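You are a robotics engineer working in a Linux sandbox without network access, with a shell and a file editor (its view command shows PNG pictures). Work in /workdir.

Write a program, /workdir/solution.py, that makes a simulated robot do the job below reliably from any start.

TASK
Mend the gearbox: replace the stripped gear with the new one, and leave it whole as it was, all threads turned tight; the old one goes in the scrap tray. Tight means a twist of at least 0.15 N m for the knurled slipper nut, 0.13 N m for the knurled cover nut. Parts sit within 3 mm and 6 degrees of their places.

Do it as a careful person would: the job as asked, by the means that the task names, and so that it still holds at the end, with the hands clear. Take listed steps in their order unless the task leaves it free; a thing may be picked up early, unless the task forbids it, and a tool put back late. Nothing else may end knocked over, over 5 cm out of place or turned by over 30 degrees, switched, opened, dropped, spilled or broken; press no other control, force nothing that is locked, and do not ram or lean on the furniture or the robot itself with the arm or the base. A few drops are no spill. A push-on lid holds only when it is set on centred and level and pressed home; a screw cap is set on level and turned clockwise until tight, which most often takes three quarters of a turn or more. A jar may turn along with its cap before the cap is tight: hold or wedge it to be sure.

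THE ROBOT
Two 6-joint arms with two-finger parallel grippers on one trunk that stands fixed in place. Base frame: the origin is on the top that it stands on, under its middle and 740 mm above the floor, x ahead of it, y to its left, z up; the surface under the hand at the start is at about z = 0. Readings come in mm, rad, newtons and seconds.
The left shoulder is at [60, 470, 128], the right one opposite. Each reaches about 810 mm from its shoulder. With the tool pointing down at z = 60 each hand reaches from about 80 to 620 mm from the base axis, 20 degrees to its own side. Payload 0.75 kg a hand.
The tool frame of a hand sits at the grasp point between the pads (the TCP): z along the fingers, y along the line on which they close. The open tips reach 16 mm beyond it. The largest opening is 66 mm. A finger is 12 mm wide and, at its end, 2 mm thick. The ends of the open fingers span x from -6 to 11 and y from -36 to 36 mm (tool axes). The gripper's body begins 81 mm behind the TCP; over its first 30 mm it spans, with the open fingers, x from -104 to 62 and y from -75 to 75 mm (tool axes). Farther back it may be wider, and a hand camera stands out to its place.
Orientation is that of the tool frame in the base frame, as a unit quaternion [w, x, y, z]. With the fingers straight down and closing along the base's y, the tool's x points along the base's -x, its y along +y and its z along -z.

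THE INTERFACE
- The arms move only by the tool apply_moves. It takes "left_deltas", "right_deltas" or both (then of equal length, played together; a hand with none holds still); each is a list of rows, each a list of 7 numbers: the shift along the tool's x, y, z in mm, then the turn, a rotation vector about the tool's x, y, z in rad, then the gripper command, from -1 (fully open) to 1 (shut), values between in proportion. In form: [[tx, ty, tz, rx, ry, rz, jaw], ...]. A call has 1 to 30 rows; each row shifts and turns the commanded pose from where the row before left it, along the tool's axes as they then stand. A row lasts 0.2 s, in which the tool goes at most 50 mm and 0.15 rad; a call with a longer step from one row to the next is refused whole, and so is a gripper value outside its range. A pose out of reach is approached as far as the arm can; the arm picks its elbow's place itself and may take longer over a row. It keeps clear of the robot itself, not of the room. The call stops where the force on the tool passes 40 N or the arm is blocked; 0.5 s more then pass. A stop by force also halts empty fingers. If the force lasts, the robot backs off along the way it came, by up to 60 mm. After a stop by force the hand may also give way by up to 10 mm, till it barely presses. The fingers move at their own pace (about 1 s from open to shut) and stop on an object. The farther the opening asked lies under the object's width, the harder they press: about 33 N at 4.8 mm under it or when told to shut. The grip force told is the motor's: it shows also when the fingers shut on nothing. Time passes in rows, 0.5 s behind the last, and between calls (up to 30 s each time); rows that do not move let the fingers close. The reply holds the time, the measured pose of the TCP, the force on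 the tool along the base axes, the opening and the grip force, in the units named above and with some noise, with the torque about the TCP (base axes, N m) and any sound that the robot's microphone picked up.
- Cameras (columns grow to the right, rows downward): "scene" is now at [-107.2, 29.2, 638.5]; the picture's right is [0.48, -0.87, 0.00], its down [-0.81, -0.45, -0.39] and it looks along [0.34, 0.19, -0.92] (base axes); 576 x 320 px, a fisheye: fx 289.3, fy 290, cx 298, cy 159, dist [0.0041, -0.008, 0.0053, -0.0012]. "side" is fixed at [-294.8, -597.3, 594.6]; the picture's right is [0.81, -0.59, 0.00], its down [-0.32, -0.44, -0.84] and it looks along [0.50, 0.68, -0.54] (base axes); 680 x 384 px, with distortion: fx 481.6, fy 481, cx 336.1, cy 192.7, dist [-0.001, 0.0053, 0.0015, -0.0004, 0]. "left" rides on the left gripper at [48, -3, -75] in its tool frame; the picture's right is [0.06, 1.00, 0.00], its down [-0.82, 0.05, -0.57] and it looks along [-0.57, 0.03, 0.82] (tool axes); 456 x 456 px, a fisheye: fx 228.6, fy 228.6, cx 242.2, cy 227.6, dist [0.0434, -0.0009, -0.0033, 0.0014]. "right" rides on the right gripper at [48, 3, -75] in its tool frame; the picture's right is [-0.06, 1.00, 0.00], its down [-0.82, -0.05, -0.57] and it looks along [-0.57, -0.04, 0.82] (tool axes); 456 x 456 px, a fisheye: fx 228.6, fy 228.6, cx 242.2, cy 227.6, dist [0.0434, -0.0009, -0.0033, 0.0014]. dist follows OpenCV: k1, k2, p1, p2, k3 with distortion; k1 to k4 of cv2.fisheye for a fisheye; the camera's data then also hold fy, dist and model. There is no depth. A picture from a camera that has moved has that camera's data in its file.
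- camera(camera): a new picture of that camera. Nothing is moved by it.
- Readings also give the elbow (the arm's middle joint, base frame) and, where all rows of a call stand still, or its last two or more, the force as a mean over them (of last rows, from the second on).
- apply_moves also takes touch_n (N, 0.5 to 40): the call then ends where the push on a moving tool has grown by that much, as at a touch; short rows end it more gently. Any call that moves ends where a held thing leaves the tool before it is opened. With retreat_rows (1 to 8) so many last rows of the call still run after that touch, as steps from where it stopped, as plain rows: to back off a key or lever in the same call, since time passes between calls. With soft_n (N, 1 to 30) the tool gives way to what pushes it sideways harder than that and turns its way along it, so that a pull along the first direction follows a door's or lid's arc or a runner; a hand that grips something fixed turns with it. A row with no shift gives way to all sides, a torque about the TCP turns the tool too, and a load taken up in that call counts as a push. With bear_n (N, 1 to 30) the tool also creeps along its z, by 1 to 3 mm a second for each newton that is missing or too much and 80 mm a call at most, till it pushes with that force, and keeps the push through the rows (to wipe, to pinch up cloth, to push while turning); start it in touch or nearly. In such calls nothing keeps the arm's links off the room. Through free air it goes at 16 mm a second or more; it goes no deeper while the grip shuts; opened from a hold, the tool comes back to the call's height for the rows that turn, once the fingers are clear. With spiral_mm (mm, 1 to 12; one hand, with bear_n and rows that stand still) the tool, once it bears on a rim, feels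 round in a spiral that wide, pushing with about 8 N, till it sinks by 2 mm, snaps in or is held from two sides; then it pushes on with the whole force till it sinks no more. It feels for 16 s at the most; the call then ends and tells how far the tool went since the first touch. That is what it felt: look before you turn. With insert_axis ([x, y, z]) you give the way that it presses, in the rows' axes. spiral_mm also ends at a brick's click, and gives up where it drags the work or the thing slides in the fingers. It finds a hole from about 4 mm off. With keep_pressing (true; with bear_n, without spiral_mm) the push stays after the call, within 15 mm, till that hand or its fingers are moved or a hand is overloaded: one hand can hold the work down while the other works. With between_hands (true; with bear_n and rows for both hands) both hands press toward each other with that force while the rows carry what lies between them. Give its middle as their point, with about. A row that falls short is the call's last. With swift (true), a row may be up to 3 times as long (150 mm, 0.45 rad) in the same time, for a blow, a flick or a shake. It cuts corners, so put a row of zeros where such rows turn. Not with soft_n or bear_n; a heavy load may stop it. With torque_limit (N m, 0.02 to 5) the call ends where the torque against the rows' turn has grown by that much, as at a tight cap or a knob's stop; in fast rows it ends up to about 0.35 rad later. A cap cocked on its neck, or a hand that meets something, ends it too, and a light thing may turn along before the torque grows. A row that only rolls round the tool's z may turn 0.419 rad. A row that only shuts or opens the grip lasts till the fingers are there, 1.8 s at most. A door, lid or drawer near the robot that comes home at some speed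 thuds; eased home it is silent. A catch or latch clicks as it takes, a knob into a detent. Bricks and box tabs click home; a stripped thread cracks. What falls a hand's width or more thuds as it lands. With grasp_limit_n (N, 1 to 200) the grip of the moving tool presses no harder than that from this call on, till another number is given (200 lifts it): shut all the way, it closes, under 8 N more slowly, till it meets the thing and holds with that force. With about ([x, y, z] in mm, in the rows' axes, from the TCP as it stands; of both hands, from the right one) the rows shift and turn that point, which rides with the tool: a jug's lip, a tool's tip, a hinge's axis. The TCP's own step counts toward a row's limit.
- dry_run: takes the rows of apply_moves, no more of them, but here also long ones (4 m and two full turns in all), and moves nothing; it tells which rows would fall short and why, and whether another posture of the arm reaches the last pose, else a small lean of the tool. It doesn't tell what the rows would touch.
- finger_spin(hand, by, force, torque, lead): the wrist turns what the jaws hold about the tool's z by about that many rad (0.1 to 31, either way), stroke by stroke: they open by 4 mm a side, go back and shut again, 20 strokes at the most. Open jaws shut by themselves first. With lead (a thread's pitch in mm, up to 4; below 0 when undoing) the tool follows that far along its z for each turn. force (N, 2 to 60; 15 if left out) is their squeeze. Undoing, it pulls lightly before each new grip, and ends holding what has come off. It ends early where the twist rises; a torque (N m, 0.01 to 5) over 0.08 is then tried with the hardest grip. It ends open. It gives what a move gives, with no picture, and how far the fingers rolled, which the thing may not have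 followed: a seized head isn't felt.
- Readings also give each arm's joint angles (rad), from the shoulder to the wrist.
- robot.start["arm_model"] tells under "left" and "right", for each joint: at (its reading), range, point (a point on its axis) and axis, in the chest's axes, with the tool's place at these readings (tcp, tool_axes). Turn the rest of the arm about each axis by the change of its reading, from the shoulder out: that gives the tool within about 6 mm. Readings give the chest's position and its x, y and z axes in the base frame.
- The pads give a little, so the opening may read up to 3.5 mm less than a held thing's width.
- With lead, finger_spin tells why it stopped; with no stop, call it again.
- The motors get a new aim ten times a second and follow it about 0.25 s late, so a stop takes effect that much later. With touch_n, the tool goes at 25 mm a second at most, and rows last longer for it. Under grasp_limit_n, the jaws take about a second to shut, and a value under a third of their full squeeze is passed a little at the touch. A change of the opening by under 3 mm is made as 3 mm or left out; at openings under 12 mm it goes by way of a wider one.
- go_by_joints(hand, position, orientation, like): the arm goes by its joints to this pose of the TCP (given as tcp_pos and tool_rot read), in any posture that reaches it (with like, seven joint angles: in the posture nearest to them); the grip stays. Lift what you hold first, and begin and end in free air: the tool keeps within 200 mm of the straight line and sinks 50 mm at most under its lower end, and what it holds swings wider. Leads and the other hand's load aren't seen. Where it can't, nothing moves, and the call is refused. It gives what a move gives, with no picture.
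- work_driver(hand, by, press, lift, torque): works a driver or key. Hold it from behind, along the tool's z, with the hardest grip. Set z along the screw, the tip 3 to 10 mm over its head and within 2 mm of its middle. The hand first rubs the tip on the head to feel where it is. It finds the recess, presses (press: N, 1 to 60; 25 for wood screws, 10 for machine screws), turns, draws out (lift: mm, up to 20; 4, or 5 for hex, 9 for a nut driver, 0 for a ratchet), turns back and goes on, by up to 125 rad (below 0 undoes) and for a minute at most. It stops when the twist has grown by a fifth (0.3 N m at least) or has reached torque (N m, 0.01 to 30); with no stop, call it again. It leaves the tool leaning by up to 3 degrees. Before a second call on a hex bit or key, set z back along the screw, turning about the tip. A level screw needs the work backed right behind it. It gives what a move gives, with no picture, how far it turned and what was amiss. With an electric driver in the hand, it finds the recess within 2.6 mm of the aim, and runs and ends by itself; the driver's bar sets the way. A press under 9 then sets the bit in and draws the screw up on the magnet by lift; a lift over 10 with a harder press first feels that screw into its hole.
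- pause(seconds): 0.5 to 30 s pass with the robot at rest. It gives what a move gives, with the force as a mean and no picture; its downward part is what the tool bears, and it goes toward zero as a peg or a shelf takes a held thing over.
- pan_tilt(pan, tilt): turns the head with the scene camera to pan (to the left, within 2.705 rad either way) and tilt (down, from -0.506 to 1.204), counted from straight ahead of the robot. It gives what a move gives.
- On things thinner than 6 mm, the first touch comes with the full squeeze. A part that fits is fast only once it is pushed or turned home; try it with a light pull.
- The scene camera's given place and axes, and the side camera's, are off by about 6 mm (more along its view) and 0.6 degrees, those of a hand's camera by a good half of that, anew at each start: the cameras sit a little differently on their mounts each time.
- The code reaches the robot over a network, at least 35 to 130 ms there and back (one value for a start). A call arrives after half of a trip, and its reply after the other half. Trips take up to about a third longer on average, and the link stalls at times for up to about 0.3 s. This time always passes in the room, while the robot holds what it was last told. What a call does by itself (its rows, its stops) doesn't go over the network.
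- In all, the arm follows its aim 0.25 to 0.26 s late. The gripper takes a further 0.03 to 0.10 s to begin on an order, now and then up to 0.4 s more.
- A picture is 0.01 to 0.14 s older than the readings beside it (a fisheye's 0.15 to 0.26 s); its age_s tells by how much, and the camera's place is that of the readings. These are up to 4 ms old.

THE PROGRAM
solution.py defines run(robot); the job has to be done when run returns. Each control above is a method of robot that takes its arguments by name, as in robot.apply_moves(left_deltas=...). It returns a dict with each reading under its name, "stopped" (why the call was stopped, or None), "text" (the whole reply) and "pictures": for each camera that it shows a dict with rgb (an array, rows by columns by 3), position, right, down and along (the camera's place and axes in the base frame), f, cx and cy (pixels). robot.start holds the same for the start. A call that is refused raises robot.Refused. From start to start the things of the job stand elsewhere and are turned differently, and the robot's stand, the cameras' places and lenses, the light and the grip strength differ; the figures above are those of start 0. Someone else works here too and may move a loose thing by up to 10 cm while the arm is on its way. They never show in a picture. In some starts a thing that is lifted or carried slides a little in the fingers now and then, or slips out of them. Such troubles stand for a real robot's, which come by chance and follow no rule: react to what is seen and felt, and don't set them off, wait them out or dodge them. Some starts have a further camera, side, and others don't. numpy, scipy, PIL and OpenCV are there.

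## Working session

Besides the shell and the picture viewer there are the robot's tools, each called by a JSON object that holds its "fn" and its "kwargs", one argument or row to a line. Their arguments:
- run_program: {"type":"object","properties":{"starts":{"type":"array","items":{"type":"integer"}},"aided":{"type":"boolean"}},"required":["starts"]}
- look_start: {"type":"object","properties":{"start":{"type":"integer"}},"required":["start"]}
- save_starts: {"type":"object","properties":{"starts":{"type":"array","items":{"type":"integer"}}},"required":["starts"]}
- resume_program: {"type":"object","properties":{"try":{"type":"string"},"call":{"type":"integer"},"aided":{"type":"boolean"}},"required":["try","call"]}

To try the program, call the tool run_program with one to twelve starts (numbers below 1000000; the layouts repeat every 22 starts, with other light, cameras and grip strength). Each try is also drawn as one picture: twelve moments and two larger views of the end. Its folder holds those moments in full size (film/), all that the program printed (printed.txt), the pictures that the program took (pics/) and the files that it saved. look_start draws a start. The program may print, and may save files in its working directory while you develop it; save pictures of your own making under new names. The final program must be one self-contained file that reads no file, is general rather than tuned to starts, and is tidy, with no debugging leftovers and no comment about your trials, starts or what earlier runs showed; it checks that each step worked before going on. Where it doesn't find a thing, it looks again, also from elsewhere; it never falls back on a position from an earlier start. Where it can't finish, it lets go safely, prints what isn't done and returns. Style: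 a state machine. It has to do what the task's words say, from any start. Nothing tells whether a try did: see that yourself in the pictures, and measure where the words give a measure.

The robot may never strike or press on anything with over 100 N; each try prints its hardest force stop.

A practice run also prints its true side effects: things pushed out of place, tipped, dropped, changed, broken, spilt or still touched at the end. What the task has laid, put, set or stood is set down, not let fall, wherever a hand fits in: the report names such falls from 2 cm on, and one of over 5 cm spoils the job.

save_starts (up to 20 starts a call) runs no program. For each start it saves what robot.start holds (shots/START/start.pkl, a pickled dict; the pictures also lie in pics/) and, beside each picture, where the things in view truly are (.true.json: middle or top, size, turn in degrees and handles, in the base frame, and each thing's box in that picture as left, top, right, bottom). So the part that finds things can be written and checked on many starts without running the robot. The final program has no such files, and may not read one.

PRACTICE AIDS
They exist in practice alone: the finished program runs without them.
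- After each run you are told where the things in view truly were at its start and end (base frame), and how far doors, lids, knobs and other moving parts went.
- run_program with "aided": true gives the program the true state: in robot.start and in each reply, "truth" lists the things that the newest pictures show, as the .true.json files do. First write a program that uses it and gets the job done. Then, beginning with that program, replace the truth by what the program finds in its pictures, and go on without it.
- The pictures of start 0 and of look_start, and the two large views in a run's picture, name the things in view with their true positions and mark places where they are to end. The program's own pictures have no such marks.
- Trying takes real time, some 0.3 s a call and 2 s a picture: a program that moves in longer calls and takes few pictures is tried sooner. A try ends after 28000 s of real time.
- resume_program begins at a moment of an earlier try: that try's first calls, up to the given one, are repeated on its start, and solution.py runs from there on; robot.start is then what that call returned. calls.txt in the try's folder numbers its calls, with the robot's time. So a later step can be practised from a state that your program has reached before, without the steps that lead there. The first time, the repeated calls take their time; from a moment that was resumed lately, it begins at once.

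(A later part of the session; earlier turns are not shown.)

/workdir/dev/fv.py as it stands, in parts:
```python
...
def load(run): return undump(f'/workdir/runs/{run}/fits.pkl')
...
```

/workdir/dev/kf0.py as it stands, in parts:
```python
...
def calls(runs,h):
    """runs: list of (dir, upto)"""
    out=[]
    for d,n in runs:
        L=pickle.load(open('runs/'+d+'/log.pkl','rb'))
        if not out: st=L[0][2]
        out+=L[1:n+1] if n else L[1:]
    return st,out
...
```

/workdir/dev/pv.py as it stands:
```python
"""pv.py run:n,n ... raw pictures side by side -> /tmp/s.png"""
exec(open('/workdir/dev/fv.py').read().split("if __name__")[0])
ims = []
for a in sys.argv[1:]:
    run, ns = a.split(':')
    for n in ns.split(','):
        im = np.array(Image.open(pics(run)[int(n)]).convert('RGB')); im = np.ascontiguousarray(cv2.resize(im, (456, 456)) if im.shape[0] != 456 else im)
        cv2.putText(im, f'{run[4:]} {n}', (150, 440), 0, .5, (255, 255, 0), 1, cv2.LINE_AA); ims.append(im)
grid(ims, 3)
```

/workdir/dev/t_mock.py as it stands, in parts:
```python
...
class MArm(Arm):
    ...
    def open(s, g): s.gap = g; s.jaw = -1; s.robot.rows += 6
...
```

{"fn": "run_program", "kwargs": {
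  "starts": [44,24,28,29,30,31,35,38,39,42,55,70],
  "aided": true
}}

```text
start 44: the program ran to its end; ended at 1027 s after 553 calls; force stops 0; side effects: none; picture: runs/039_start44/film.png
truly, at the start (base frame, mm): gearbox case middle [175.0, 26.0, 65.0], turned -102.0 degrees; new gear middle [114.0, 275.0, 12.0], turned -89.0 degrees; clutch cover middle [170.0, 5.0, 102.0], turned -102.0 degrees; knurled cover nut middle [163.0, -32.0, 105.0], turned -102.0 degrees; scrap tray top [100.0, -227.0, 4.0], turned -106.0 degrees; leaflet middle [379.0, 0.0, 133.0], turned -91.0 degrees; ribbed board middle [115.0, 227.0, 7.0], turned -89.0 degrees; scrap tray middle [100.0, -227.0, 14.0], turned -106.0 degrees
truly, at the end (base frame, mm): gearbox case middle [175.0, 26.0, 65.0], turned -102.0 degrees; new gear middle [174.0, 23.0, 80.0], turned -100.0 degrees; friction disc middle [174.0, 23.0, 88.0], turned -102.0 degrees; pressure plate middle [174.0, 23.0, 96.0], turned -117.0 degrees; slipper spring middle [268.0, 364.0, 7.0], turned 21.0 degrees; spring collar middle [250.0, 318.0, 4.0], turned -68.0 degrees; clutch cover middle [240.0, 226.0, 36.0], turned 78.0 degrees; knurled slipper nut middle [209.0, 303.0, 6.0], turned 61.0 degrees; knurled cover nut middle [223.0, 135.0, 7.0], turned 156.0 degrees; stripped gear middle [104.0, -228.0, 10.0], turned -161.0 degrees; scrap tray top [103.0, -222.0, 4.0], turned -106.0 degrees; sensor plug middle [234.0, 485.0, 6.0], turned 90.0 degrees; sensor lead middle [338.0, 506.0, 3.0]; sensor plug middle [234.0, 527.0, 6.0], turned 90.0 degrees; blue phase plug middle [232.0, 571.0, 6.0], turned 90.0 degrees; blue phase lead middle [338.0, 593.0, 3.0]
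set down (friction disc): something lies under it
pick up (spring): it is not where it was
pick up (spring): no hand can take it there
pick up (spring): no hand can take it there
pick up (spring): no hand can take it there
pick up (spring): no hand can take it there
Not done: the cover nut is not tight.
Not done: the cover is not in place.
Not done: the slipper nut is not tight.
Not done: the collar is not in place.
Not done: the spring is not in place.
END 553 calls 1027 s, cpu 48 []

start 24: the program ran to its end; ended at 1861 s after 1088 calls; force stops 0; side effects: none; picture: runs/039_start24/film.png
truly, at the start (base frame, mm): gearbox case middle [180.0, 10.0, 65.0], turned -121.0 degrees; new gear middle [158.0, 324.0, 12.0], turned -91.0 degrees; clutch cover middle [168.0, -9.0, 102.0], turned -121.0 degrees; knurled cover nut middle [149.0, -41.0, 105.0], turned -121.0 degrees; scrap tray top [221.0, -237.0, 4.0], turned -112.0 degrees; leaflet middle [418.0, 117.0, 133.0], turned -87.0 degrees; scrap tray middle [221.0, -237.0, 14.0], turned -112.0 degrees; ribbed board middle [157.0, 276.0, 7.0], turned -91.0 degrees
truly, at the end (base frame, mm): gearbox case middle [180.0, 9.0, 65.0], turned -121.0 degrees; new gear middle [178.0, 7.0, 80.0], turned 175.0 degrees; friction disc middle [178.0, 6.0, 88.0], turned -122.0 degrees; pressure plate middle [178.0, 7.0, 95.0], turned -137.0 degrees; spring collar middle [178.0, 7.0, 117.0], turned -125.0 degrees; clutch cover middle [169.0, -10.0, 102.0], turned -122.0 degrees; knurled cover nut middle [149.0, -41.0, 105.0], turned 77.0 degrees; stripped gear middle [221.0, -236.0, 10.0], turned 114.0 degrees; scrap tray top [221.0, -237.0, 4.0], turned -112.0 degrees; sensor plug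 middle [285.0, 535.0, 6.0], turned 90.0 degrees; scrap tray middle [221.0, -237.0, 14.0], turned -112.0 degrees; ribbed board middle [157.0, 277.0, 7.0], turned -90.0 degrees; sensor plug middle [285.0, 577.0, 6.0], turned 90.0 degrees; sensor lead middle [388.0, 556.0, 3.0]; leaflet middle [418.0, 117.0, 133.0], turned -87.0 degrees; blue phase plug middle [282.0, 621.0, 6.0], turned 90.0 degrees
put on (pressure plate): it sits askew in the fingers
The gear is replaced, both nuts are tight and the old gear lies in the scrap tray.
END 1088 calls 1861 s, cpu 32 ['sli 0.27', 'cov 0.27']

start 28: the program ran to its end; ended at 1921 s after 1039 calls; force stops 0; side effects: none; picture: runs/039_start28/film.png
truly, at the start (base frame, mm): gearbox case middle [181.0, 71.0, 65.0], turned -122.0 degrees; new gear middle [183.0, 331.0, 12.0], turned -90.0 degrees; clutch cover middle [169.0, 53.0, 102.0], turned -122.0 degrees; knurled cover nut middle [149.0, 21.0, 105.0], turned -122.0 degrees; scrap tray top [199.0, -212.0, 4.0], turned -92.0 degrees; leaflet middle [421.0, 94.0, 133.0], turned -95.0 degrees; ribbed board middle [183.0, 283.0, 7.0], turned -90.0 degrees; scrap tray middle [199.0, -212.0, 14.0], turned -92.0 degrees; sensor plug middle [285.0, 535.0, 6.0], turned 90.0 degrees
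truly, at the end (base frame, mm): gearbox case middle [180.0, 71.0, 65.0], turned -123.0 degrees; new gear middle [179.0, 69.0, 80.0], turned -165.0 degrees; clutch cover middle [168.0, 54.0, 102.0], turned -123.0 degrees; knurled cover nut middle [148.0, 22.0, 105.0], turned 33.0 degrees; stripped gear middle [199.0, -213.0, 10.0], turned -176.0 degrees; scrap tray top [199.0, -212.0, 4.0], turned -92.0 degrees; sensor plug middle [285.0, 535.0, 6.0], turned 90.0 degrees; ribbed board middle [183.0, 283.0, 7.0], turned -90.0 degrees; sensor plug middle [285.0, 577.0, 6.0], turned 90.0 degrees; scrap tray middle [199.0, -212.0, 14.0], turned -92.0 degrees; sensor lead middle [388.0, 556.0, 3.0]; blue phase plug middle [282.0, 621.0, 6.0], turned 90.0 degrees; leaflet middle [421.0, 94.0, 133.0], turned -95.0 degrees; blue phase lead middle [388.0, 642.0, 3.0]; blue phase plug middle [282.0, 663.0, 6.0], turned 90.0 degrees
put on (slipper nut): it sits askew in the fingers
The gear is replaced, both nuts are tight and the old gear lies in the scrap tray.
END 1039 calls 1921 s, cpu 112 ['sli 0.27', 'cov 0.25']

start 29: the program ran to its end; ended at 1896 s after 1037 calls; force stops 0; side effects: none; picture: runs/039_start29/film.png
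truly, at the start (base frame, mm): gearbox case middle [396.0, -58.0, 65.0], turned 116.0 degrees; new gear middle [380.0, -391.0, 12.0], turned 93.0 degrees; clutch cover middle [386.0, -39.0, 102.0], turned 116.0 degrees; knurled cover nut middle [370.0, -5.0, 105.0], turned 116.0 degrees; scrap tray top [354.0, 211.0, 4.0], turned 101.0 degrees; leaflet middle [177.0, -159.0, 133.0], turned 86.0 degrees; scrap tray middle [354.0, 211.0, 14.0], turned 101.0 degrees; ribbed board middle [377.0, -343.0, 7.0], turned 93.0 degrees
truly, at the end (base frame, mm): gearbox case middle [395.0, -58.0, 65.0], turned 116.0 degrees; new gear middle [394.0, -55.0, 80.0], turned -165.0 degrees; clutch cover middle [385.0, -38.0, 102.0], turned 116.0 degrees; knurled cover nut middle [369.0, -5.0, 105.0], turned -26.0 degrees; stripped gear middle [350.0, 214.0, 10.0], turned -29.0 degrees; scrap tray top [354.0, 211.0, 4.0], turned 101.0 degrees; ribbed board middle [376.0, -343.0, 7.0], turned 93.0 degrees; leaflet middle [177.0, -159.0, 133.0], turned 86.0 degrees; scrap tray middle [354.0, 211.0, 14.0], turned 101.0 degrees; sensor plug middle [265.0, -585.0, 6.0], turned -90.0 degrees; sensor plug middle [265.0, -627.0, 6.0], turned -90.0 degrees; sensor lead middle [161.0, -606.0, 3.0]; blue phase plug middle [268.0, -671.0, 6.0], turned -90.0 degrees; blue phase plug middle [268.0, -713.0, 6.0], turned -90.0 degrees; blue phase lead middle [162.0, -692.0, 3.0]
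The gear is replaced, both nuts are tight and the old gear lies in the scrap tray.
END 1037 calls 1896 s, cpu 36 ['sli 0.27', 'cov 0.23']

start 30: the program ran to its end; ended at 2392 s after 1410 calls; force stops 0; side effects: none; picture: runs/039_start30/film.png
truly, at the start (base frame, mm): gearbox case middle [161.0, 13.0, 65.0], turned -108.0 degrees; new gear middle [139.0, 329.0, 12.0], turned -81.0 degrees; clutch cover middle [154.0, -8.0, 102.0], turned -108.0 degrees; knurled cover nut middle [142.0, -43.0, 105.0], turned -108.0 degrees; scrap tray top [161.0, -203.0, 4.0], turned -80.0 degrees; leaflet middle [421.0, 96.0, 133.0], turned -103.0 degrees; scrap tray middle [161.0, -203.0, 14.0], turned -80.0 degrees; ribbed board middle [146.0, 282.0, 7.0], turned -81.0 degrees
truly, at the end (base frame, mm): gearbox case middle [160.0, 13.0, 65.0], turned -108.0 degrees; new gear middle [160.0, 10.0, 80.0], turned -157.0 degrees; friction disc middle [160.0, 10.0, 88.0], turned -79.0 degrees; slipper spring middle [160.0, 11.0, 107.0], turned -112.0 degrees; clutch cover middle [153.0, -8.0, 102.0], turned -109.0 degrees; knurled slipper nut middle [160.0, 10.0, 126.0], turned -53.0 degrees; knurled cover nut middle [142.0, -43.0, 105.0], turned 71.0 degrees; stripped gear middle [164.0, -203.0, 10.0], turned 129.0 degrees; scrap tray top [161.0, -203.0, 4.0], turned -80.0 degrees; sensor plug middle [284.0, 535.0, 6.0], turned 90.0 degrees; ribbed board middle [146.0, 282.0, 7.0], turned -81.0 degrees; sensor plug middle [284.0, 577.0, 6.0], turned 90.0 degrees; sensor lead middle [388.0, 556.0, 3.0]; scrap tray middle [161.0, -203.0, 14.0], turned -80.0 degrees; blue phase plug middle [282.0, 621.0, 6.0], turned 90.0 degrees; leaflet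 middle [421.0, 96.0, 133.0], turned -103.0 degrees
The gear is replaced, both nuts are tight and the old gear lies in the scrap tray.
END 1410 calls 2392 s, cpu 37 ['sli 0.22', 'cov 0.22']

start 31: the program ran to its end; ended at 2628 s after 1487 calls; force stops 0; side effects: none; picture: runs/039_start31/film.png
truly, at the start (base frame, mm): gearbox case middle [146.0, 24.0, 65.0], turned -115.0 degrees; new gear middle [163.0, 321.0, 12.0], turned -92.0 degrees; clutch cover middle [137.0, 4.0, 102.0], turned -115.0 degrees; knurled cover nut middle [121.0, -29.0, 105.0], turned -115.0 degrees; scrap tray top [109.0, -202.0, 4.0], turned -104.0 degrees; leaflet middle [412.0, 59.0, 133.0], turned -98.0 degrees; scrap tray middle [109.0, -202.0, 14.0], turned -104.0 degrees; ribbed board middle [162.0, 273.0, 7.0], turned -92.0 degrees
truly, at the end (base frame, mm): gearbox case middle [146.0, 24.0, 65.0], turned -115.0 degrees; new gear middle [145.0, 21.0, 80.0], turned 164.0 degrees; friction disc middle [145.0, 21.0, 88.0], turned 65.0 degrees; slipper spring middle [145.0, 20.0, 107.0], turned -119.0 degrees; spring collar middle [145.0, 21.0, 117.0], turned -121.0 degrees; clutch cover middle [137.0, 4.0, 102.0], turned -116.0 degrees; knurled slipper nut middle [145.0, 21.0, 126.0], turned -35.0 degrees; knurled cover nut middle [121.0, -30.0, 105.0], turned 38.0 degrees; stripped gear middle [110.0, -203.0, 10.0], turned 163.0 degrees; scrap tray top [109.0, -202.0, 4.0], turned -104.0 degrees; sensor plug middle [285.0, 535.0, 6.0], turned 90.0 degrees; ribbed board middle [161.0, 273.0, 7.0], turned -92.0 degrees; sensor plug middle [285.0, 577.0, 6.0], turned 90.0 degrees; sensor lead middle [388.0, 556.0, 3.0]; blue phase plug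 middle [282.0, 621.0, 6.0], turned 90.0 degrees; scrap tray middle [109.0, -202.0, 14.0], turned -104.0 degrees
The gear is replaced, both nuts are tight and the old gear lies in the scrap tray.
END 1487 calls 2628 s, cpu 39 ['sli 0.25', 'cov 0.29']

start 35: the program ran to its end; ended at 1150 s after 692 calls; force stops 0; side effects: none; picture: runs/039_start35/film.png
truly, at the start (base frame, mm): gearbox case middle [427.0, -59.0, 65.0], turned 117.0 degrees; new gear middle [411.0, -364.0, 12.0], turned 95.0 degrees; clutch cover middle [417.0, -39.0, 102.0], turned 117.0 degrees; knurled cover nut middle [401.0, -6.0, 105.0], turned 117.0 degrees; scrap tray top [436.0, 178.0, 4.0], turned 120.0 degrees; leaflet middle [176.0, -67.0, 133.0], turned 94.0 degrees; scrap tray middle [436.0, 178.0, 14.0], turned 120.0 degrees; ribbed board middle [406.0, -316.0, 7.0], turned 95.0 degrees
truly, at the end (base frame, mm): gearbox case middle [426.0, -59.0, 65.0], turned 118.0 degrees; new gear middle [411.0, -364.0, 12.0], turned 95.0 degrees; friction disc middle [503.0, -267.0, 2.0], turned 84.0 degrees; pressure plate middle [324.0, -185.0, 6.0], turned 48.0 degrees; slipper spring middle [308.0, -58.0, 7.0], turned -46.0 degrees; spring collar middle [392.0, -182.0, 4.0], turned 71.0 degrees; clutch cover middle [525.0, -176.0, 36.0], turned 76.0 degrees; knurled slipper nut middle [336.0, -115.0, 6.0], turned -83.0 degrees; knurled cover nut middle [362.0, -156.0, 7.0], turned -81.0 degrees; stripped gear middle [350.0, 55.0, 6.0], turned 65.0 degrees; scrap tray top [436.0, 178.0, 4.0], turned 120.0 degrees; ribbed board middle [406.0, -316.0, 7.0], turned 95.0 degrees; sensor plug middle [265.0, -585.0, 6.0], turned -90.0 degrees; sensor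 plug middle [265.0, -627.0, 6.0], turned -90.0 degrees; scrap tray middle [436.0, 178.0, 14.0], turned 120.0 degrees; sensor lead middle [162.0, -606.0, 3.0]
set down (stripped gear): the left hand has no free way to [432. 181. 138.]
set down (stripped gear): the left hand has no free way to [432. 181. 138.]
set down (stripped gear): the left hand has no free way to [432. 181. 138.]
set down (stripped gear): the left hand has no free way to [432. 181. 138.]
set down (stripped gear): the left hand has no free way to [432. 181. 138.]
Not done: the stripped gear is not in the scrap tray.
Not done: the cover nut is not tight.
Not done: the cover is not in place.
Not done: the slipper nut is not tight.
Not done: the collar is not in place.
Not done: the spring is not in place.
Not done: the pressure plate is not in place.
Not done: the friction disc is not in place.
Not done: the new gear is not in place.
END 692 calls 1150 s, cpu 26 []

start 38: the program ran to its end; ended at 914 s after 461 calls; force stops 0; side effects: none; picture: runs/039_start38/film.png
truly, at the start (base frame, mm): gearbox case middle [162.0, 63.0, 65.0], turned -68.0 degrees; new gear middle [179.0, 323.0, 12.0], turned -89.0 degrees; clutch cover middle [170.0, 42.0, 102.0], turned -68.0 degrees; knurled cover nut middle [184.0, 8.0, 105.0], turned -68.0 degrees; scrap tray top [141.0, -206.0, 4.0], turned -103.0 degrees; leaflet middle [423.0, 18.0, 133.0], turned -91.0 degrees; ribbed board middle [180.0, 275.0, 7.0], turned -89.0 degrees; scrap tray middle [141.0, -206.0, 14.0], turned -103.0 degrees
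truly, at the end (base frame, mm): gearbox case middle [162.0, 63.0, 65.0], turned -68.0 degrees; new gear middle [163.0, 60.0, 80.0], turned -44.0 degrees; friction disc middle [156.0, 97.0, 82.0], turned 111.0 degrees; pressure plate middle [333.0, 367.0, 6.0], turned -66.0 degrees; slipper spring middle [279.0, 46.0, 7.0], turned -154.0 degrees; spring collar middle [278.0, 143.0, 4.0], turned -146.0 degrees; clutch cover middle [321.0, 290.0, 36.0], turned -23.0 degrees; knurled slipper nut middle [266.0, 87.0, 6.0], turned -63.0 degrees; knurled cover nut middle [236.0, 142.0, 7.0], turned -176.0 degrees; stripped gear middle [139.0, -209.0, 10.0], turned 15.0 degrees; scrap tray top [139.0, -205.0, 4.0], turned -103.0 degrees; sensor plug middle [285.0, 535.0, 6.0], turned 90.0 degrees; ribbed board middle [179.0, 275.0, 7.0], turned -89.0 degrees; sensor plug middle [285.0, 577.0, 6.0], turned 90.0 degrees; sensor lead middle [388.0, 556.0, 3.0]; blue phase plug middle [282.0, 621.0, 6.0], turned 90.0 degrees
put on (friction disc): stopped in row 21 (left hand): the held thing left the tool; the commanded pose is now the measured one
find (friction disc): it is nowhere to be seen
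pick up (friction disc): no hand can take it there
pick up (friction disc): no hand can take it there
pick up (friction disc): no hand can take it there
pick up (friction disc): no hand can take it there
pick up (friction disc): no hand can take it there
Not done: the cover nut is not tight.
Not done: the cover is not in place.
Not done: the slipper nut is not tight.
Not done: the collar is not in place.
Not done: the spring is not in place.
Not done: the pressure plate is not in place.
Not done: the friction disc is not in place.
END 461 calls 914 s, cpu 39 []

start 39: the program ran to its end; ended at 2319 s after 1280 calls; force stops 0; side effects: none; picture: runs/039_start39/film.png
truly, at the start (base frame, mm): gearbox case middle [146.0, 46.0, 65.0], turned -64.0 degrees; new gear middle [164.0, 317.0, 12.0], turned -92.0 degrees; clutch cover middle [156.0, 27.0, 102.0], turned -64.0 degrees; knurled cover nut middle [172.0, -7.0, 105.0], turned -64.0 degrees; scrap tray top [142.0, -224.0, 4.0], turned -112.0 degrees; leaflet middle [351.0, 111.0, 133.0], turned -91.0 degrees; scrap tray middle [142.0, -224.0, 14.0], turned -112.0 degrees; ribbed board middle [162.0, 270.0, 7.0], turned -92.0 degrees
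truly, at the end (base frame, mm): gearbox case middle [145.0, 44.0, 65.0], turned -64.0 degrees; new gear middle [146.0, 41.0, 80.0], turned -40.0 degrees; pressure plate middle [146.0, 42.0, 95.0], turned -69.0 degrees; clutch cover middle [155.0, 24.0, 102.0], turned -64.0 degrees; knurled slipper nut middle [146.0, 41.0, 126.0], turned -66.0 degrees; knurled cover nut middle [171.0, -9.0, 105.0], turned 161.0 degrees; stripped gear middle [142.0, -225.0, 10.0], turned 26.0 degrees; scrap tray top [142.0, -224.0, 4.0], turned -112.0 degrees; sensor plug middle [284.0, 535.0, 6.0], turned 90.0 degrees; ribbed board middle [162.0, 270.0, 7.0], turned -92.0 degrees; sensor plug middle [284.0, 577.0, 6.0], turned 90.0 degrees; sensor lead middle [388.0, 556.0, 3.0]; scrap tray middle [142.0, -224.0, 14.0], turned -112.0 degrees; leaflet middle [351.0, 111.0, 133.0], turned -91.0 degrees; blue phase plug middle [282.0, 621.0, 6.0], turned 90.0 degrees; blue phase plug middle [282.0, 663.0, 6.0], turned 90.0 degrees
set down (friction disc): stopped in row 6 (right hand): the held thing left the tool; the commanded pose is now the measured one
take off (stripped gear): stopped in row 5 (right hand): the held thing left the tool; the commanded pose is now the measured one
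take off (stripped gear): stopped in row 7 (right hand): the held thing left the tool; the commanded pose is now the measured one
pick up (spring): it is not where it was
screw on (slipper nut): stopped in row 11 (right hand): the held thing left the tool; the commanded pose is now the measured one
The gear is replaced, both nuts are tight and the old gear lies in the scrap tray.
END 1280 calls 2319 s, cpu 46 ['sli 0.27', 'cov 0.27']

start 42: the program ran to its end; ended at 1737 s after 915 calls; force stops 0; side effects: none; picture: runs/039_start42/film.png
truly, at the start (base frame, mm): gearbox case middle [161.0, 21.0, 65.0], turned -53.0 degrees; new gear middle [130.0, 305.0, 12.0], turned -83.0 degrees; clutch cover middle [174.0, 4.0, 102.0], turned -53.0 degrees; knurled cover nut middle [197.0, -26.0, 105.0], turned -53.0 degrees; scrap tray top [135.0, -202.0, 4.0], turned -73.0 degrees; leaflet middle [432.0, 57.0, 133.0], turned -73.0 degrees; scrap tray middle [135.0, -202.0, 14.0], turned -73.0 degrees; ribbed board middle [136.0, 257.0, 7.0], turned -83.0 degrees
truly, at the end (base frame, mm): gearbox case middle [160.0, 21.0, 65.0], turned -54.0 degrees; new gear middle [161.0, 19.0, 80.0], turned -9.0 degrees; clutch cover middle [175.0, 4.0, 102.0], turned -55.0 degrees; knurled cover nut middle [195.0, -26.0, 105.0], turned -147.0 degrees; stripped gear middle [137.0, -203.0, 10.0], turned 44.0 degrees; scrap tray top [135.0, -202.0, 4.0], turned -73.0 degrees; sensor plug middle [284.0, 535.0, 6.0], turned 90.0 degrees; sensor plug middle [284.0, 577.0, 6.0], turned 90.0 degrees; sensor lead middle [388.0, 556.0, 3.0]; ribbed board middle [136.0, 257.0, 7.0], turned -83.0 degrees; blue phase plug middle [282.0, 621.0, 6.0],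 turned 90.0 degrees; scrap tray middle [135.0, -202.0, 14.0], turned -73.0 degrees; blue phase plug middle [282.0, 663.0, 6.0], turned 90.0 degrees; blue phase lead middle [388.0, 643.0, 3.0]; leaflet middle [432.0, 57.0, 133.0], turned -73.0 degrees
The gear is replaced, both nuts are tight and the old gear lies in the scrap tray.
END 915 calls 1737 s, cpu 29 ['sli 0.26', 'cov 0.28']

start 55: the program ran to its end; ended at 1931 s after 1060 calls; force stops 0; side effects: none; picture: runs/039_start55/film.png
truly, at the start (base frame, mm): gearbox case middle [383.0, -10.0, 65.0], turned 72.0 degrees; new gear middle [395.0, -380.0, 12.0], turned 86.0 degrees; clutch cover middle [390.0, 11.0, 102.0], turned 72.0 degrees; knurled cover nut middle [402.0, 46.0, 105.0], turned 72.0 degrees; scrap tray top [420.0, 199.0, 4.0], turned 74.0 degrees; leaflet middle [174.0, -138.0, 133.0], turned 89.0 degrees; scrap tray middle [420.0, 199.0, 14.0], turned 74.0 degrees; ribbed board middle [398.0, -332.0, 7.0], turned 86.0 degrees
truly, at the end (base frame, mm): gearbox case middle [381.0, -8.0, 65.0], turned 73.0 degrees; new gear middle [382.0, -5.0, 80.0], turned 144.0 degrees; clutch cover middle [387.0, 14.0, 102.0], turned 73.0 degrees; knurled cover nut middle [398.0, 49.0, 105.0], turned -5.0 degrees; stripped gear middle [418.0, 196.0, 10.0], turned 84.0 degrees; scrap tray top [420.0, 199.0, 4.0], turned 74.0 degrees; ribbed board middle [397.0, -332.0, 7.0], turned 86.0 degrees; sensor plug middle [265.0, -585.0, 6.0], turned -90.0 degrees; leaflet middle [171.0, -136.0, 133.0], turned 89.0 degrees; scrap tray middle [420.0, 199.0, 14.0], turned 74.0 degrees; sensor plug middle [265.0, -627.0, 6.0], turned -90.0 degrees; sensor lead middle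 [161.0, -606.0, 3.0]; blue phase plug middle [268.0, -671.0, 6.0], turned -90.0 degrees; blue phase plug middle [268.0, -713.0, 6.0], turned -90.0 degrees; blue phase lead middle [162.0, -692.0, 3.0]
pick up (collar): it is not where it was
put on (collar): it does not go down to its seat
put on (collar): it does not go down to its seat
The gear is replaced, both nuts are tight and the old gear lies in the scrap tray.
END 1060 calls 1931 s, cpu 35 ['sli 0.25', 'cov 0.27']

start 70: the program ran to its end; ended at 1590 s after 895 calls; force stops 0; side effects: none; picture: runs/039_start70/film.png
truly, at the start (base frame, mm): gearbox case middle [183.0, -38.0, 65.0], turned -114.0 degrees; new gear middle [176.0, 324.0, 12.0], turned -95.0 degrees; clutch cover middle [174.0, -58.0, 102.0], turned -114.0 degrees; knurled cover nut middle [159.0, -92.0, 105.0], turned -114.0 degrees; scrap tray top [193.0, -251.0, 4.0], turned -79.0 degrees; sensor plug middle [284.0, 535.0, 6.0], turned 90.0 degrees; sensor plug middle [284.0, 577.0, 6.0], turned 90.0 degrees; sensor lead middle [388.0, 556.0, 3.0]; scrap tray middle [193.0, -251.0, 14.0], turned -79.0 degrees; blue phase plug middle [282.0, 621.0, 6.0], turned 90.0 degrees; blue phase plug middle [282.0, 663.0, 6.0], turned 90.0 degrees; blue phase lead middle [388.0, 643.0, 3.0]; ribbed board middle [172.0, 276.0, 7.0], turned -95.0 degrees
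truly, at the end (base frame, mm): gearbox case middle [183.0, -38.0, 65.0], turned -114.0 degrees; new gear middle [182.0, -41.0, 80.0], turned -144.0 degrees; friction disc middle [182.0, -41.0, 88.0], turned -160.0 degrees; pressure plate middle [183.0, -41.0, 95.0], turned -116.0 degrees; spring collar middle [182.0, -41.0, 117.0], turned -121.0 degrees; clutch cover middle [175.0, -58.0, 102.0], turned -115.0 degrees; knurled slipper nut middle [182.0, -41.0, 126.0], turned 166.0 degrees; knurled cover nut middle [159.0, -92.0, 105.0], turned 115.0 degrees; stripped gear middle [194.0, -254.0, 10.0], turned 119.0 degrees; scrap tray top [193.0, -250.0, 4.0], turned -79.0 degrees; sensor plug middle [284.0, 535.0, 6.0], turned 90.0 degrees; scrap tray middle [193.0, -250.0, 14.0], turned -79.0 degrees; ribbed board middle [171.0, 277.0, 7.0], turned -95.0 degrees; sensor plug middle [284.0, 577.0, 6.0], turned 90.0 degrees; sensor lead middle [388.0, 556.0, 3.0]; blue phase plug middle [282.0, 621.0, 6.0], turned 90.0 degrees
The gear is replaced, both nuts are tight and the old gear lies in the scrap tray.
END 895 calls 1590 s, cpu 29 ['sli 0.28', 'cov 0.25']
```

```bash
cd /workdir/dev; grep -n "== " ../runs/039_start44/log.txt | sed -n '14,60p' | cut -c1-60 | tr '\n' ';'; echo; grep -n -B7 -A3 "something lies" ../runs/039_start44/log.txt | grep -v tint | cut -c1-170; grep -A32 "== pick_up spring" ../runs/039_start44/log.txt | head -40 | cut -c1-170; grep "set_down spring" -A12 ../runs/039_start44/log.txt | grep loose
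```

```text
191: 394 == set_down pressure plate t=715;197: 402 == take_off friction disc t=730;203: 412 == set_down friction disc t=748;207: 416 == recover friction disc t=758;208: 419 == set_down friction disc t=766;215: 428 == take_off stripped gear t=781;221: 442 == set_down stripped gear t=809;229: 452 == pick_up new gear t=827;237: 462 == put_on new gear t=847;251: 481 == pick_up friction disc t=878;261: 492 == put_on friction disc t=897;273: 509 == pick_up pressure plate t=924;283: 520 == put_on pressure plate t=943;295: 536 == pick_up spring t=971;299: 539 == recover spring t=978;300: 541 == find spring t=985;302: 544 == pick_up spring t=990;305: 544 == recover spring t=990;306: 546 == pick_up spring t=999;309: 546 == recover spring t=999;310: 548 == pick_up spring t=1007;313: 548 == recover spring t=1007;314: 550 == pick_up spring t=1016;317: 550 == give_up spring t=1016;318: 550 == recover spring t=1016;
199- 407     box 123/129 [-0.3 -0.2 0.2] z-0.1 T[175, 26] y-102 t
200- 410     grasp felt 0.0 miss [-0.3 -0.4 -1.1 -0.1 0.1 -0.1] gap 38.9 31.0
201- 412     held 43/44 [0.3 -0.2 0.0] [-0.3 0.1 -2.5] tilt 1.0 gap 38.9 foot 142.4  T[173, 27] y-102 t0 z[143.0, 147.0]
202- 412     grip left [15.0 0.0 0.0] onward True
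203- 412 == set_down friction disc t=748
204- 414     held 44/44 [-0.1 -0.0 -0.0] [-0.3 0.1 -2.5] tilt 0.4 gap 38.9 foot 23.7  T[279, 362] y-41 t1 z[25.0, 29.0]
205- 416     press 5.0 -> 2.5 foot 7.4 off [106.7 335.6] [-0.1, 0.8, 9.4]
206: 416   TROUBLE something lies under it
207- 416 == recover friction disc t=758
208- 419 == set_down friction disc t=766
209- 421     held 11/44 12/44 [0.0 0.0 0.0] [-0.3 0.1 -2.5] tilt 1.2 gap 38.6 foot 20.5 ASKEW T[390, 320] y-25 t20 z[14.0, 36.0]
 536 == pick_up spring t=971
 539     ! sight_loose it is not where it was [(0, 32), (0, 32)]
 539   TROUBLE it is not where it was
 539     grip left [15.0 0.0 0.0] onward False
 539 == recover spring t=978
 541 == find spring t=985
 544       tint [ 68.  109.   51.5] 0.061
 544 == pick_up spring t=990
 544   TROUBLE no hand can take it there
 544     grip left [15.0 0.0 0.0] onward False
 544 == recover spring t=990
 546 == pick_up spring t=999
 546   TROUBLE no hand can take it there
 546     grip left [15.0 0.0 0.0] onward False
 546 == recover spring t=999
 548 == pick_up spring t=1007
 548   TROUBLE no hand can take it there
 548     grip left [15.0 0.0 0.0] onward False
 548 == recover spring t=1007
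 550 == pick_up spring t=1016
 550   TROUBLE no hand can take it there
 550     grip left [15.0 0.0 0.0] onward False
 550 == give_up spring t=1016
 550 == recover spring t=1016
 381     loose 32/32 [-0.1 0.1 0.0] [288.9 296.7 0.0] T[292, 293] y23 t0 z[0.0, 13.0]
```

```bash
cd /workdir/dev; grep -B5 -A22 "TROUBLE stopped" ../runs/039_start38/log.txt | grep -v tint| cut -c1-190 | head -50; echo ======; grep -B5 -A14 "TROUBLE stopped" ../runs/039_start39/log.txt | grep -v -E "tint|!!" | cut -c1-150 | head -90
```

```text
 406     grasp felt -1.4 miss [-0.6 -3.3 -0.0 -0.0 0.1 -0.4] gap 38.9 25.3
 408     held 44/44 [-0.2 -3.2 -0.0] [-2.3 0.1 0.1] tilt 0.4 gap 38.9 foot 18.3  T[385, 322] y-67 t0 z[20.0, 24.0]
 408     grip left [60.0 3.0 0.0] onward False
 408 == put_on friction disc t=781
 409   !! 409 apply_moves stopped in row 21 (left hand): the held thing left the tool; the commanded pose is now the measured one ['stopped in row 21 (left hand): the held thing left the too
 409   TROUBLE stopped in row 21 (left hand): the held thing left the tool; the commanded pose is now the measured one
 409 == recover friction disc t=787
 412 == find friction disc t=791
 415     box 74/105 74/105 [-0.4 -0.3 -0.0] z-0.1 T[162, 63] y-68 t0
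 415     rise 6/38 4/36 3/37 0/35 None T[156, 97] y111 t170 z[76.0, 88.0]
 418     box 83/117 83/117 [0.1 0.7 0.1] z0.0 T[162, 63] y-68 t0
 418     rise 0/36 0/36 0/36 7/36 None T[156, 97] y111 t170 z[76.0, 88.0]
 421     box 56/76 56/76 [-1.1 -0.6 0.1] z-0.1 T[162, 63] y-68 t0
 421     rise 3/39 2/36 2/37 2/37 None T[156, 97] y111 t170 z[76.0, 88.0]
 425     box 66/80 [1.8 -0.1 -0.0] z0.1 T[162, 63] y-68 t0
 425     rise 0/17 0/16 0/15 1/16 None T[156, 97] y111 t170 z[76.0, 88.0]
 428     box 52/90 52/90 [-1.0 1.3 -0.3] z0.0 T[162, 63] y-68 t0
 428     rise 8/39 2/37 2/38 4/38 None T[156, 97] y111 t170 z[76.0, 88.0]
 431     box 83/107 83/107 [0.6 -1.9 0.4] z0.1 T[162, 63] y-68 t0
 431     rise 0/32 0/32 0/34 1/36 None T[156, 97] y111 t170 z[76.0, 88.0]
 431   TROUBLE it is nowhere to be seen
 431 == recover friction disc t=838
 433 == look_round friction disc t=841
 436 == find friction disc t=847
 440     box 76/104 77/104 [-0.5 0.9 -0.4] z-0.2 T[162, 63] y-68 t0
 440     rise 6/38 4/36 4/38 3/37 None T[156, 97] y111 t170 z[76.0, 88.0]
 443     box 82/117 82/117 [0.2 0.5 0.2] z-0.0 T[162, 63] y-68 t0
 443     rise 0/36 0/36 5/36 8/36 None T[156, 97] y111 t170 z[76.0, 88.0]
======
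 527     held 41/44 [-0.7 0.1 -0.1] [-2.0 -0.2 -0.4] tilt 0.5 gap 38.6 foot 140.3  T[146, 40] y-65 t0 z[140.0, 145.0]
 527     grip right [45.0 12.0 0.0] onward True
 527 == set_down friction disc t=971
 529     held 44/44 [-0.0 0.0 0.0] [-2.0 -0.2 -0.4] tilt 1.1 gap 38.6 foot 24.5  T[258, -309] y-8 t0 z[24.0, 28.0]
 530   TROUBLE stopped in row 6 (right hand): the held thing left the tool; the commanded pose is now the measured one
 530 == recover friction disc t=979
 534 == find friction disc t=989
 537 == take_off stripped gear t=993
 540     box 161/172 [-0.8 0.6 0.0] z0.0 T[145, 44] y-64 t0
 542     box 123/135 [0.8 -0.2 -0.2] z-0.2 T[145, 44] y-64 t0
 545     grasp felt 0.0 miss [-0.4 -0.1 -0.8 0.1 -0.1 -0.0] gap 54.8 33.0
 546   TROUBLE stopped in row 5 (right hand): the held thing left the tool; the commanded pose is now the measured one
 546     grip right [45.0 12.0 0.0] onward False
 546 == recover stripped gear t=1009
 549 == find stripped gear t=1016
 553     box 86/99 [-0.5 0.2 0.1] z-0.1 T[145, 44] y-64 t0
 553     rise 24/29 26/30 14/30 16/27 1.3 T[147, 42] y-63 t0 z[74.0, 86.0]
 553 == take_off stripped gear t=1026
 557     box 157/168 [-0.1 -0.1 0.0] z0.1 T[145, 44] y-64 t0
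 559     box 118/133 [0.7 -0.3 -0.1] z-0.3 T[145, 44] y-64 t0
 566     grasp felt 0.0 miss [-0.3 0.5 -0.7 -0.1 -0.2 0.3] gap 54.8 32.8
 567   TROUBLE stopped in row 7 (right hand): the held thing left the tool; the commanded pose is now the measured one
 567     grip right [45.0 12.0 0.0] onward False
 567 == recover stripped gear t=1053
 570 == find stripped gear t=1060
 574     box 84/98 [-0.6 0.4 0.2] z-0.1 T[145, 44] y-64 t0
 574     rise 28/30 29/31 29/30 16/28 2.9 T[147, 41] y-63 t0 z[74.0, 86.0]
 574 == take_off stripped gear t=1070
 578     box 114/118 [-0.2 -0.1 -0.1] z-0.0 T[145, 44] y-64 t0
 580     box 78/86 [1.0 -0.4 -0.1] z-0.3 T[145, 44] y-64 t0
 583     grasp felt 0.0 miss [0.8 -0.5 -0.7 -0.1 0.0 0.0] gap 54.8 33.1
 585     held 54/67 [0.6 -0.1 0.1] [-0.6 0.2 2.6] tilt 0.3 gap 54.8 foot 136.8 ASKEW T[147, 40] y-63 t0 z[134.0, 146.0]
 585     grip right [45.0 12.0 0.0] onward False
 585 == set_down stripped gear t=1093
 587     held 48/67 47/67 [0.0 0.1 0.0] [-0.6 0.3 2.6] tilt 0.9 gap 54.8 foot 131.1 ASKEW T[143, -223] y26 t0 z[129.0, 141.0]
--
 982     turn -1.40 rise 1.20 twist 0.01 gap 21.4 grip 18.3 [0.5, -0.3, 1.5] 
 985     box 117/130 [-0.1 0.1 -0.0] z0.0 T[145, 44] y-64 t0
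 993     grasp felt 0.0 miss [-0.8 -0.1 5.6 0.8 -0.3 0.4] gap 21.4 17.6
 994     ! turn_nut stopped in row 11 (right hand): the held thing left the tool; the commanded pose is now the measured one []
 994   TROUBLE stopped in row 11 (right hand): the held thing left the tool; the commanded pose is now the measured one
 994 == recover slipper nut t=1846
 996 == screw_on slipper nut t=1850
 999     box 131/142 [-0.2 0.0 0.0] z0.1 T[145, 44] y-64 t0
1001     box 114/132 [-0.1 0.0 0.1] z-0.1 T[145, 44] y-64 t0
1004     box 115/132 [0.1 -0.1 0.0] z-0.1 T[145, 44] y-64 t0
1009     grasp felt 0.0 miss [-0.9 -0.4 -4.1 -0.5 0.0 -0.1] gap 21.8 18.9
1010     turn -1.40 rise 0.92 twist -0.02 gap 21.8 grip 18.9 [1.1, 4.1, -0.5] 
1013     box 117/130 [0.2 0.1 -0.1] z0.0 T[145, 44] y-64 t0
1015     grasp felt 0.0 miss [-0.2 -0.2 0.8 0.0 -0.0 0.1] gap 21.8 17.0
1016     turn -1.40 rise 0.65 twist -0.01 gap 21.4 grip 19.4 [2.4, 5.5, 0.6] 
1019     box 116/132 [-0.3 0.1 0.0] z-0.0 T[145, 44] y-64 t0
1025     grasp felt 0.0 miss [-0.1 -0.1 0.6 -0.2 0.2 -0.0] gap 22.1 18.0
1026     turn -1.40 rise 0.37 twist -0.02 gap 22.1 grip 17.8 [1.1, 4.5, 0.8] 
1029     box 116/134 [0.2 -0.1 -0.1] z-0.0 T[145, 44] y-64 t0
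```

```bash
cd /workdir/dev; cat > cl.py <<'E'
"""cl.py run from to: calls"""
import pickle, sys, numpy as np
c = pickle.load(open(f'/workdir/runs/{sys.argv[1]}/calls.pkl', 'rb'))
for a, b in zip(sys.argv[2::2], sys.argv[3::2]):
  for i in range(int(a), int(b) + 1):
    n, k, r = c[i - 1]
    if n != 'apply_moves': print(i, n); continue
    key = next(x for x in k if x.endswith('deltas')); s = key[:-7]; d = np.array(k[key])
    print(i, s[0], len(d), np.round(d[:, :3].sum(0), 1), 'jaw', round(d[-1, 6], 1), r[s + '_tcp_pos'], 'F', r[s + '_force'], 'gap', r[s + '_finger_gap'], 'q', r[s + '_joint angles'][:4], (r['stopped'] or '')[:18])
E
python3 cl.py 039_start39 528 531 543 547 564 568 581 584 986 994 1005 1009
```

```text
528 r 23 [ -96.3 -341.7  106.1] jaw 1.0 [261.1, -312.0, 40.6] F [-2.7, -2.6, -2.2] gap 38.6 q [0.66, 0.04, 0.0, 2.22] 
529 camera
530 r 8 [-6.3  0.3 17.6] jaw 1.0 [263.6, -307.4, 22.5] F [-0.8, 0.5, 0.0] gap 0.0 q [0.67, 0.096, 0.0, 2.224] stopped in row 6 (
531 r 1 [-0.   0.1 -0. ] jaw 1.0 [263.6, -307.4, 22.5] F [0.1, -0.5, -0.4] gap 0.0 q [0.67, 0.096, 0.0, 2.224] 
543 r 7 [-3.3 -2.7 12.2] jaw -1.0 [153.3, 32.3, 90.0] F [-1.2, -3.1, -2.8] gap 65.3 q [1.304, 0.6, 0.0, 1.162] 
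544 r 4 [-0.3  0.1 -1.3] jaw -1.0 [153.4, 32.0, 90.5] F [3.3, 7.3, 1.6] gap 65.3 q [1.304, 0.597, 0.0, 1.166] 
545 r 1 [0. 0. 0.] jaw 1.0 [153.6, 31.9, 90.5] F [1.4, 1.8, -0.2] gap 54.8 q [1.304, 0.597, 0.0, 1.166] 
546 r 18 [ 13.5  -1.9 -65.4] jaw 1.0 [154.6, 32.1, 110.7] F [-0.9, -1.1, -0.8] gap 7.6 q [1.304, 0.588, 0.0, 1.11] stopped in row 5 (
547 r 1 [ 0.  0. -0.] jaw 1.0 [154.6, 32.1, 110.7] F [-2.8, -8.2, 0.1] gap 7.6 q [1.304, 0.588, 0.0, 1.11] 
564 r 4 [-0.1  0.7  0.8] jaw -1.0 [153.1, 30.7, 90.5] F [-0.3, -2.1, -1.6] gap 66.0 q [1.306, 0.595, 0.0, 1.168] 
565 r 4 [-0.4  1.1 -0. ] jaw -1.0 [154.1, 32.3, 90.4] F [1.2, 4.1, 0.1] gap 66.0 q [1.306, 0.602, 0.0, 1.157] 
566 r 1 [0. 0. 0.] jaw 1.0 [153.7, 32.4, 90.5] F [-0.5, -1.4, 0.1] gap 54.8 q [1.306, 0.602, 0.0, 1.157] 
567 r 18 [ 13.7  -1.8 -66.6] jaw 1.0 [153.9, 32.4, 121.0] F [2.4, 8.0, 5.8] gap 7.6 q [1.307, 0.585, 0.0, 1.08] stopped in row 7 (
568 r 1 [ 0.   0.2 -0. ] jaw 1.0 [153.9, 32.4, 121.0] F [2.8, 7.1, 5.3] gap 7.6 q [1.307, 0.585, 0.0, 1.082] 
581 r 6 [-3.1  1.1  9.1] jaw -1.0 [153.5, 31.5, 93.6] F [0.7, 4.4, -0.3] gap 66.0 q [1.304, 0.595, 0.0, 1.157] 
582 r 4 [-0.5  0.4  0. ] jaw -1.0 [154.7, 31.4, 93.5] F [-1.3, -1.1, 1.0] gap 66.0 q [1.3, 0.595, 0.0, 1.157] 
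583 r 1 [0. 0. 0.] jaw 1.0 [155.0, 31.3, 93.4] F [0.2, 1.6, 1.0] gap 54.8 q [1.3, 0.595, 0.0, 1.157] 
584 r 18 [ 12.9  -1.4 -63.7] jaw 1.0 [155.4, 31.2, 153.3] F [-0.8, -0.6, -3.7] gap 54.8 q [1.302, 0.579, 0.0, 0.984] 
986 r 4 [ 1.8 -1.  -1.4] jaw 0.0 [154.0, 34.6, 136.8] F [5.6, 19.8, 3.9] gap 31.7 q [1.307, 0.766, 0.0, 0.717] 
987 r 5 [ 1.3  0.4 -3.6] jaw 0.0 [152.7, 34.6, 146.1] F [1.2, 5.6, 1.5] gap 31.7 q [1.311, 0.766, 0.0, 0.686] 
988 r 4 [-1.6  0.3  2.7] jaw 0.0 [152.8, 35.6, 146.8] F [-4.5, -17.2, -5.5] gap 31.7 q [1.311, 0.778, 0.0, 0.663] 
989 r 5 [-1.3 -0.1  3.4] jaw 0.0 [154.2, 36.3, 139.6] F [3.8, 11.7, 3.7] gap 31.7 q [1.309, 0.778, 0.0, 0.688] 
990 r 4 [ 0.8 -1.  -1.6] jaw 0.0 [153.7, 35.0, 137.3] F [1.6, 6.7, -0.7] gap 31.7 q [1.309, 0.773, 0.0, 0.705] 
991 r 4 [ 0.9 -0.1 -3.4] jaw 0.0 [154.5, 34.6, 140.3] F [2.1, 7.2, -0.8] gap 31.7 q [1.307, 0.771, 0.0, 0.698] 
992 r 4 [ 0.6  0.3 -1.3] jaw 0.0 [154.0, 34.2, 147.3] F [-2.7, -10.3, -4.6] gap 31.7 q [1.307, 0.757, 0.0, 0.7] 
993 r 1 [0. 0. 0.] jaw 1.0 [152.7, 34.9, 147.6] F [0.1, 0.6, 0.3] gap 21.4 q [1.311, 0.757, 0.0, 0.698] 
994 r 15 [ 3.1 -1.7  2.1] jaw 1.0 [149.2, 33.5, 146.6] F [0.9, 3.9, 1.9] gap 0.0 q [1.314, 0.459, 0.0, 1.213] stopped in row 11 
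1005 r 6 [-0.9 -0.6  5.5] jaw 0.0 [152.1, 35.7, 140.3] F [4.5, 17.4, 3.9] gap 32.0 q [1.311, 0.773, 0.0, 0.695] 
1006 r 4 [-0.3 -0.7 -1.4] jaw 0.0 [152.5, 35.9, 141.4] F [4.9, 18.6, 4.1] gap 32.0 q [1.311, 0.773, 0.0, 0.691] 
1007 r 4 [-0.3 -0.5 -0.6] jaw 0.0 [153.1, 36.1, 144.7] F [1.5, 5.4, 0.2] gap 32.0 q [1.309, 0.773, 0.0, 0.681] 
1008 r 4 [ 0.2 -0.4  2. ] jaw 0.0 [153.2, 34.6, 141.8] F [3.4, 10.2, 1.5] gap 32.0 q [1.309, 0.775, 0.0, 0.686] 
1009 r 1 [0. 0. 0.] jaw 1.0 [152.5, 34.8, 137.9] F [5.7, 19.1, 1.3] gap 21.8 q [1.311, 0.775, 0.0, 0.702] 
```

```bash
cd /workdir/dev; grep -A45 "== put_on collar" ../runs/039_start55/log.txt | grep -v tint | cut -c1-130 | head -64; python3 pv.py 039_start38:415,421,425 039_start39:553,585 039_start44:414
```

```text
 608 == put_on collar t=1110
 610     held 30/34 [0.2 0.2 -0.0] [-0.2 0.2 0.4] tilt 1.0 gap 18.5 foot 146.9  T[382, -7] y77 t1 z[147.0, 154.0]
 610     box 96/100 [0.1 0.1 -0.1] z-0.1 T[383, -10] y72 t0
 612     held 31/34 [-0.1 -0.1 0.0] [-0.3 0.1 0.4] tilt 0.2 gap 18.5 foot 137.9  T[385, -8] y77 t0 z[138.0, 145.0]
 612     box 93/98 [0.3 -0.2 -0.0] z-0.1 T[383, -10] y72 t0
 615     press 7.0 -> 5.3 foot 127.8 off [-0.4 -0.5] [-3.6, -4.5, -2.0]
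 616     press 7.0 -> 4.9 foot 122.9 off [0.0 -0.1] [3.3, 4.9, 3.1]
 618     press 5.9 -> 1.5 foot 115.5 off [-0.9 -0.3] [-6.7, -9.3, -4.9]
 619     press 4.5 -> -2.9 foot 118.4 off [-0.4 -0.2] [-8.3, -11.6, -3.5]
 619   TROUBLE it does not go down to its seat
 619 == recover collar t=1129
 621 == set_down collar t=1132
 623     held 25/34 25/34 [-0.1 -0.0 0.0] [-0.4 0.1 0.4] tilt 1.0 gap 18.5 foot 27.0 ASKEW T[352, -127] y70 t1 z[27.0, 34.0]
 625     press 5.0 -> 5.7 foot 6.5 off [-35.1 -121.2] [2.5, 1.9, -0.2]
 626     press 5.0 -> 6.1 foot 0.5 off [-36.2 -122.7] [-0.2, -0.7, -1.7]
 627     press 5.0 -> 0.5 foot -0.1 off [-35.3 -122.0] [-2.4, -3.6, 4.3]
 630     loose 45/46 [0.1 0.1 0.0] [346.6 -128.4 0.0] T[349, -129] y70 t0 z[0.0, 7.0]
 630 == pick_up collar t=1147
 633     loose 45/46 [0.3 0.1 0.0] [346.9 -128.3 0.0] T[349, -129] y70 t0 z[0.0, 7.0]
 635     loose 41/46 [-0.5 -0.0 0.0] [346.3 -128.4 0.0] T[349, -129] y70 t0 z[0.0, 7.0]
 638     press 5.0 -> 2.3  [-2.5, -3.5, -1.3]
 639     press 5.0 -> -0.0  [-3.2, -5.0, 1.5]
 640     grasp felt -0.2 miss [-0.4 -1.0 0.3 -0.2 0.5 -0.3] gap 18.7 33.3
 642     held 32/35 [-0.2 -0.3 0.0] [-1.5 0.1 0.8] tilt 0.5 gap 18.7 foot 21.1  T[349, -131] y69 t0 z[21.0, 28.0]
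 642     grip right [-15.0 -9.0 0.0] onward False
 642 == put_on collar t=1165
 644     held 32/34 [0.3 -0.1 -0.1] [-1.3 -0.0 0.8] tilt 1.4 gap 18.7 foot 149.6  T[385, -9] y76 t1 z[149.0, 157.0]
 644     box 101/103 [-0.2 0.1 0.1] z-0.1 T[383, -10] y72 t0
 646     held 30/35 [-0.1 0.1 0.0] [-1.4 0.0 0.8] tilt 0.5 gap 18.7 foot 140.5  T[385, -8] y76 t1 z[141.0, 148.0]
 646     box 95/98 [-0.1 0.1 -0.1] z-0.1 T[383, -10] y72 t0
 648     press 7.0 -> 8.1 foot 126.5 off [-0.0 0.4] [-4.4, -5.8, -3.0]
 649     press 7.0 -> 5.7 foot 120.7 off [-0.0 0.6] [4.6, 6.5, 3.6]
 651     press 6.6 -> 1.7 foot 115.8 off [-0.4 0.6] [-8.0, -12.0, -3.3]
 652     press 4.8 -> -1.2 foot 117.1 off [-0.2 0.4] [-8.7, -12.7, -3.9]
 652   TROUBLE it does not go down to its seat
 652 == recover collar t=1182
 654 == set_down collar t=1185
 656     held 25/35 25/35 [-0.1 -0.0 0.0] [-1.5 0.0 0.8] tilt 0.6 gap 18.7 foot 25.8 ASKEW T[351, -127] y69 t1 z[26.0, 33.0]
 658     press 5.0 -> 5.3 foot 6.1 off [-33.7 -119.6] [-0.7, -0.5, -1.3]
 659     press 5.0 -> 5.8 foot 0.3 off [-34.2 -119.4] [4.2, 3.6, 0.1]
 660     press 5.0 -> 0.5 foot -0.2 off [-33.7 -118.9] [-1.2, -1.9, 4.0]
 663     loose 45/46 [-0.0 -0.2 0.0] [347.8 -125.4 0.0] T[351, -126] y70 t0 z[0.0, 7.0]
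 663 == pick_up collar t=1200
 666     loose 46/46 [0.4 0.0 0.0] [348.3 -125.4 0.0] T[351, -126] y70 t0 z[0.0, 7.0]
 668     loose 43/46 [-0.6 0.3 0.0] [347.7 -125.0 0.0] T[351, -126] y70 t0 z[0.0, 7.0]
 670     press 5.0 -> 2.4  [-2.4, -3.4, 1.5]
 671     press 5.0 -> 1.1  [-0.6, -2.2, 4.7]
 672     grasp felt -0.4 miss [1.4 -0.5 0.3 -0.5 0.2 -0.0] gap 18.7 32.3
 674     held 29/34 [-0.2 -1.4 0.0] [-0.0 0.1 0.8] tilt 0.3 gap 18.5 foot 19.2  T[351, -127] y69 t0 z[20.0, 27.0]
 674     grip right [-15.0 -9.0 0.0] onward False
 674 == put_on collar t=1217
 676     held 29/34 [0.3 0.0 -0.1] [0.3 0.1 0.8] tilt 1.5 gap 18.5 foot 148.2  T[383, -7] y76 t1 z[148.0, 156.0]
 676     box 99/101 [-0.0 -0.1 0.0] z-0.1 T[383, -10] y72 t0
 678     held 26/34 26/34 [-0.1 -0.0 0.0] [0.3 0.0 0.8] tilt 0.7 gap 18.5 foot 135.6  T[384, -8] y76 t0 z[136.0, 143.0]
 678     box 91/95 [0.0 -0.2 -0.1] z-0.1 T[383, -10] y72 t0
 686     press 7.0 -> 6.3 foot 130.9 off [0.2 0.9] [6.4, 8.0, 3.7]
 687     press 7.0 -> 5.2 foot 125.7 off [0.5 0.8] [4.9, 6.2, 4.2]
 688     press 7.0 -> 5.0 foot 120.7 off [0.5 0.8] [4.4, 5.1, 2.6]
 690     press 6.1 -> 1.3 foot 115.9 off [0.3 0.7] [-8.3, -11.9, -2.6]
 691     press 4.9 -> -0.8 foot 116.6 off [0.1 0.7] [-9.4, -13.5, -4.3]
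 694     box 96/100 [0.0 0.5 0.2] z-0.2 T[383, -10] y72 t0
 694     rise 11/25 15/27 12/29 17/38 0.7 T[384, -7] y74 t0 z[114.0, 121.0]
 694 == pick_up slipper nut t=1247
 698     loose 46/46 [-0.1 -0.0 0.0] [485.3 84.1 0.0] T[488, 85] y135 t0 z[0.0, 11.0]
```

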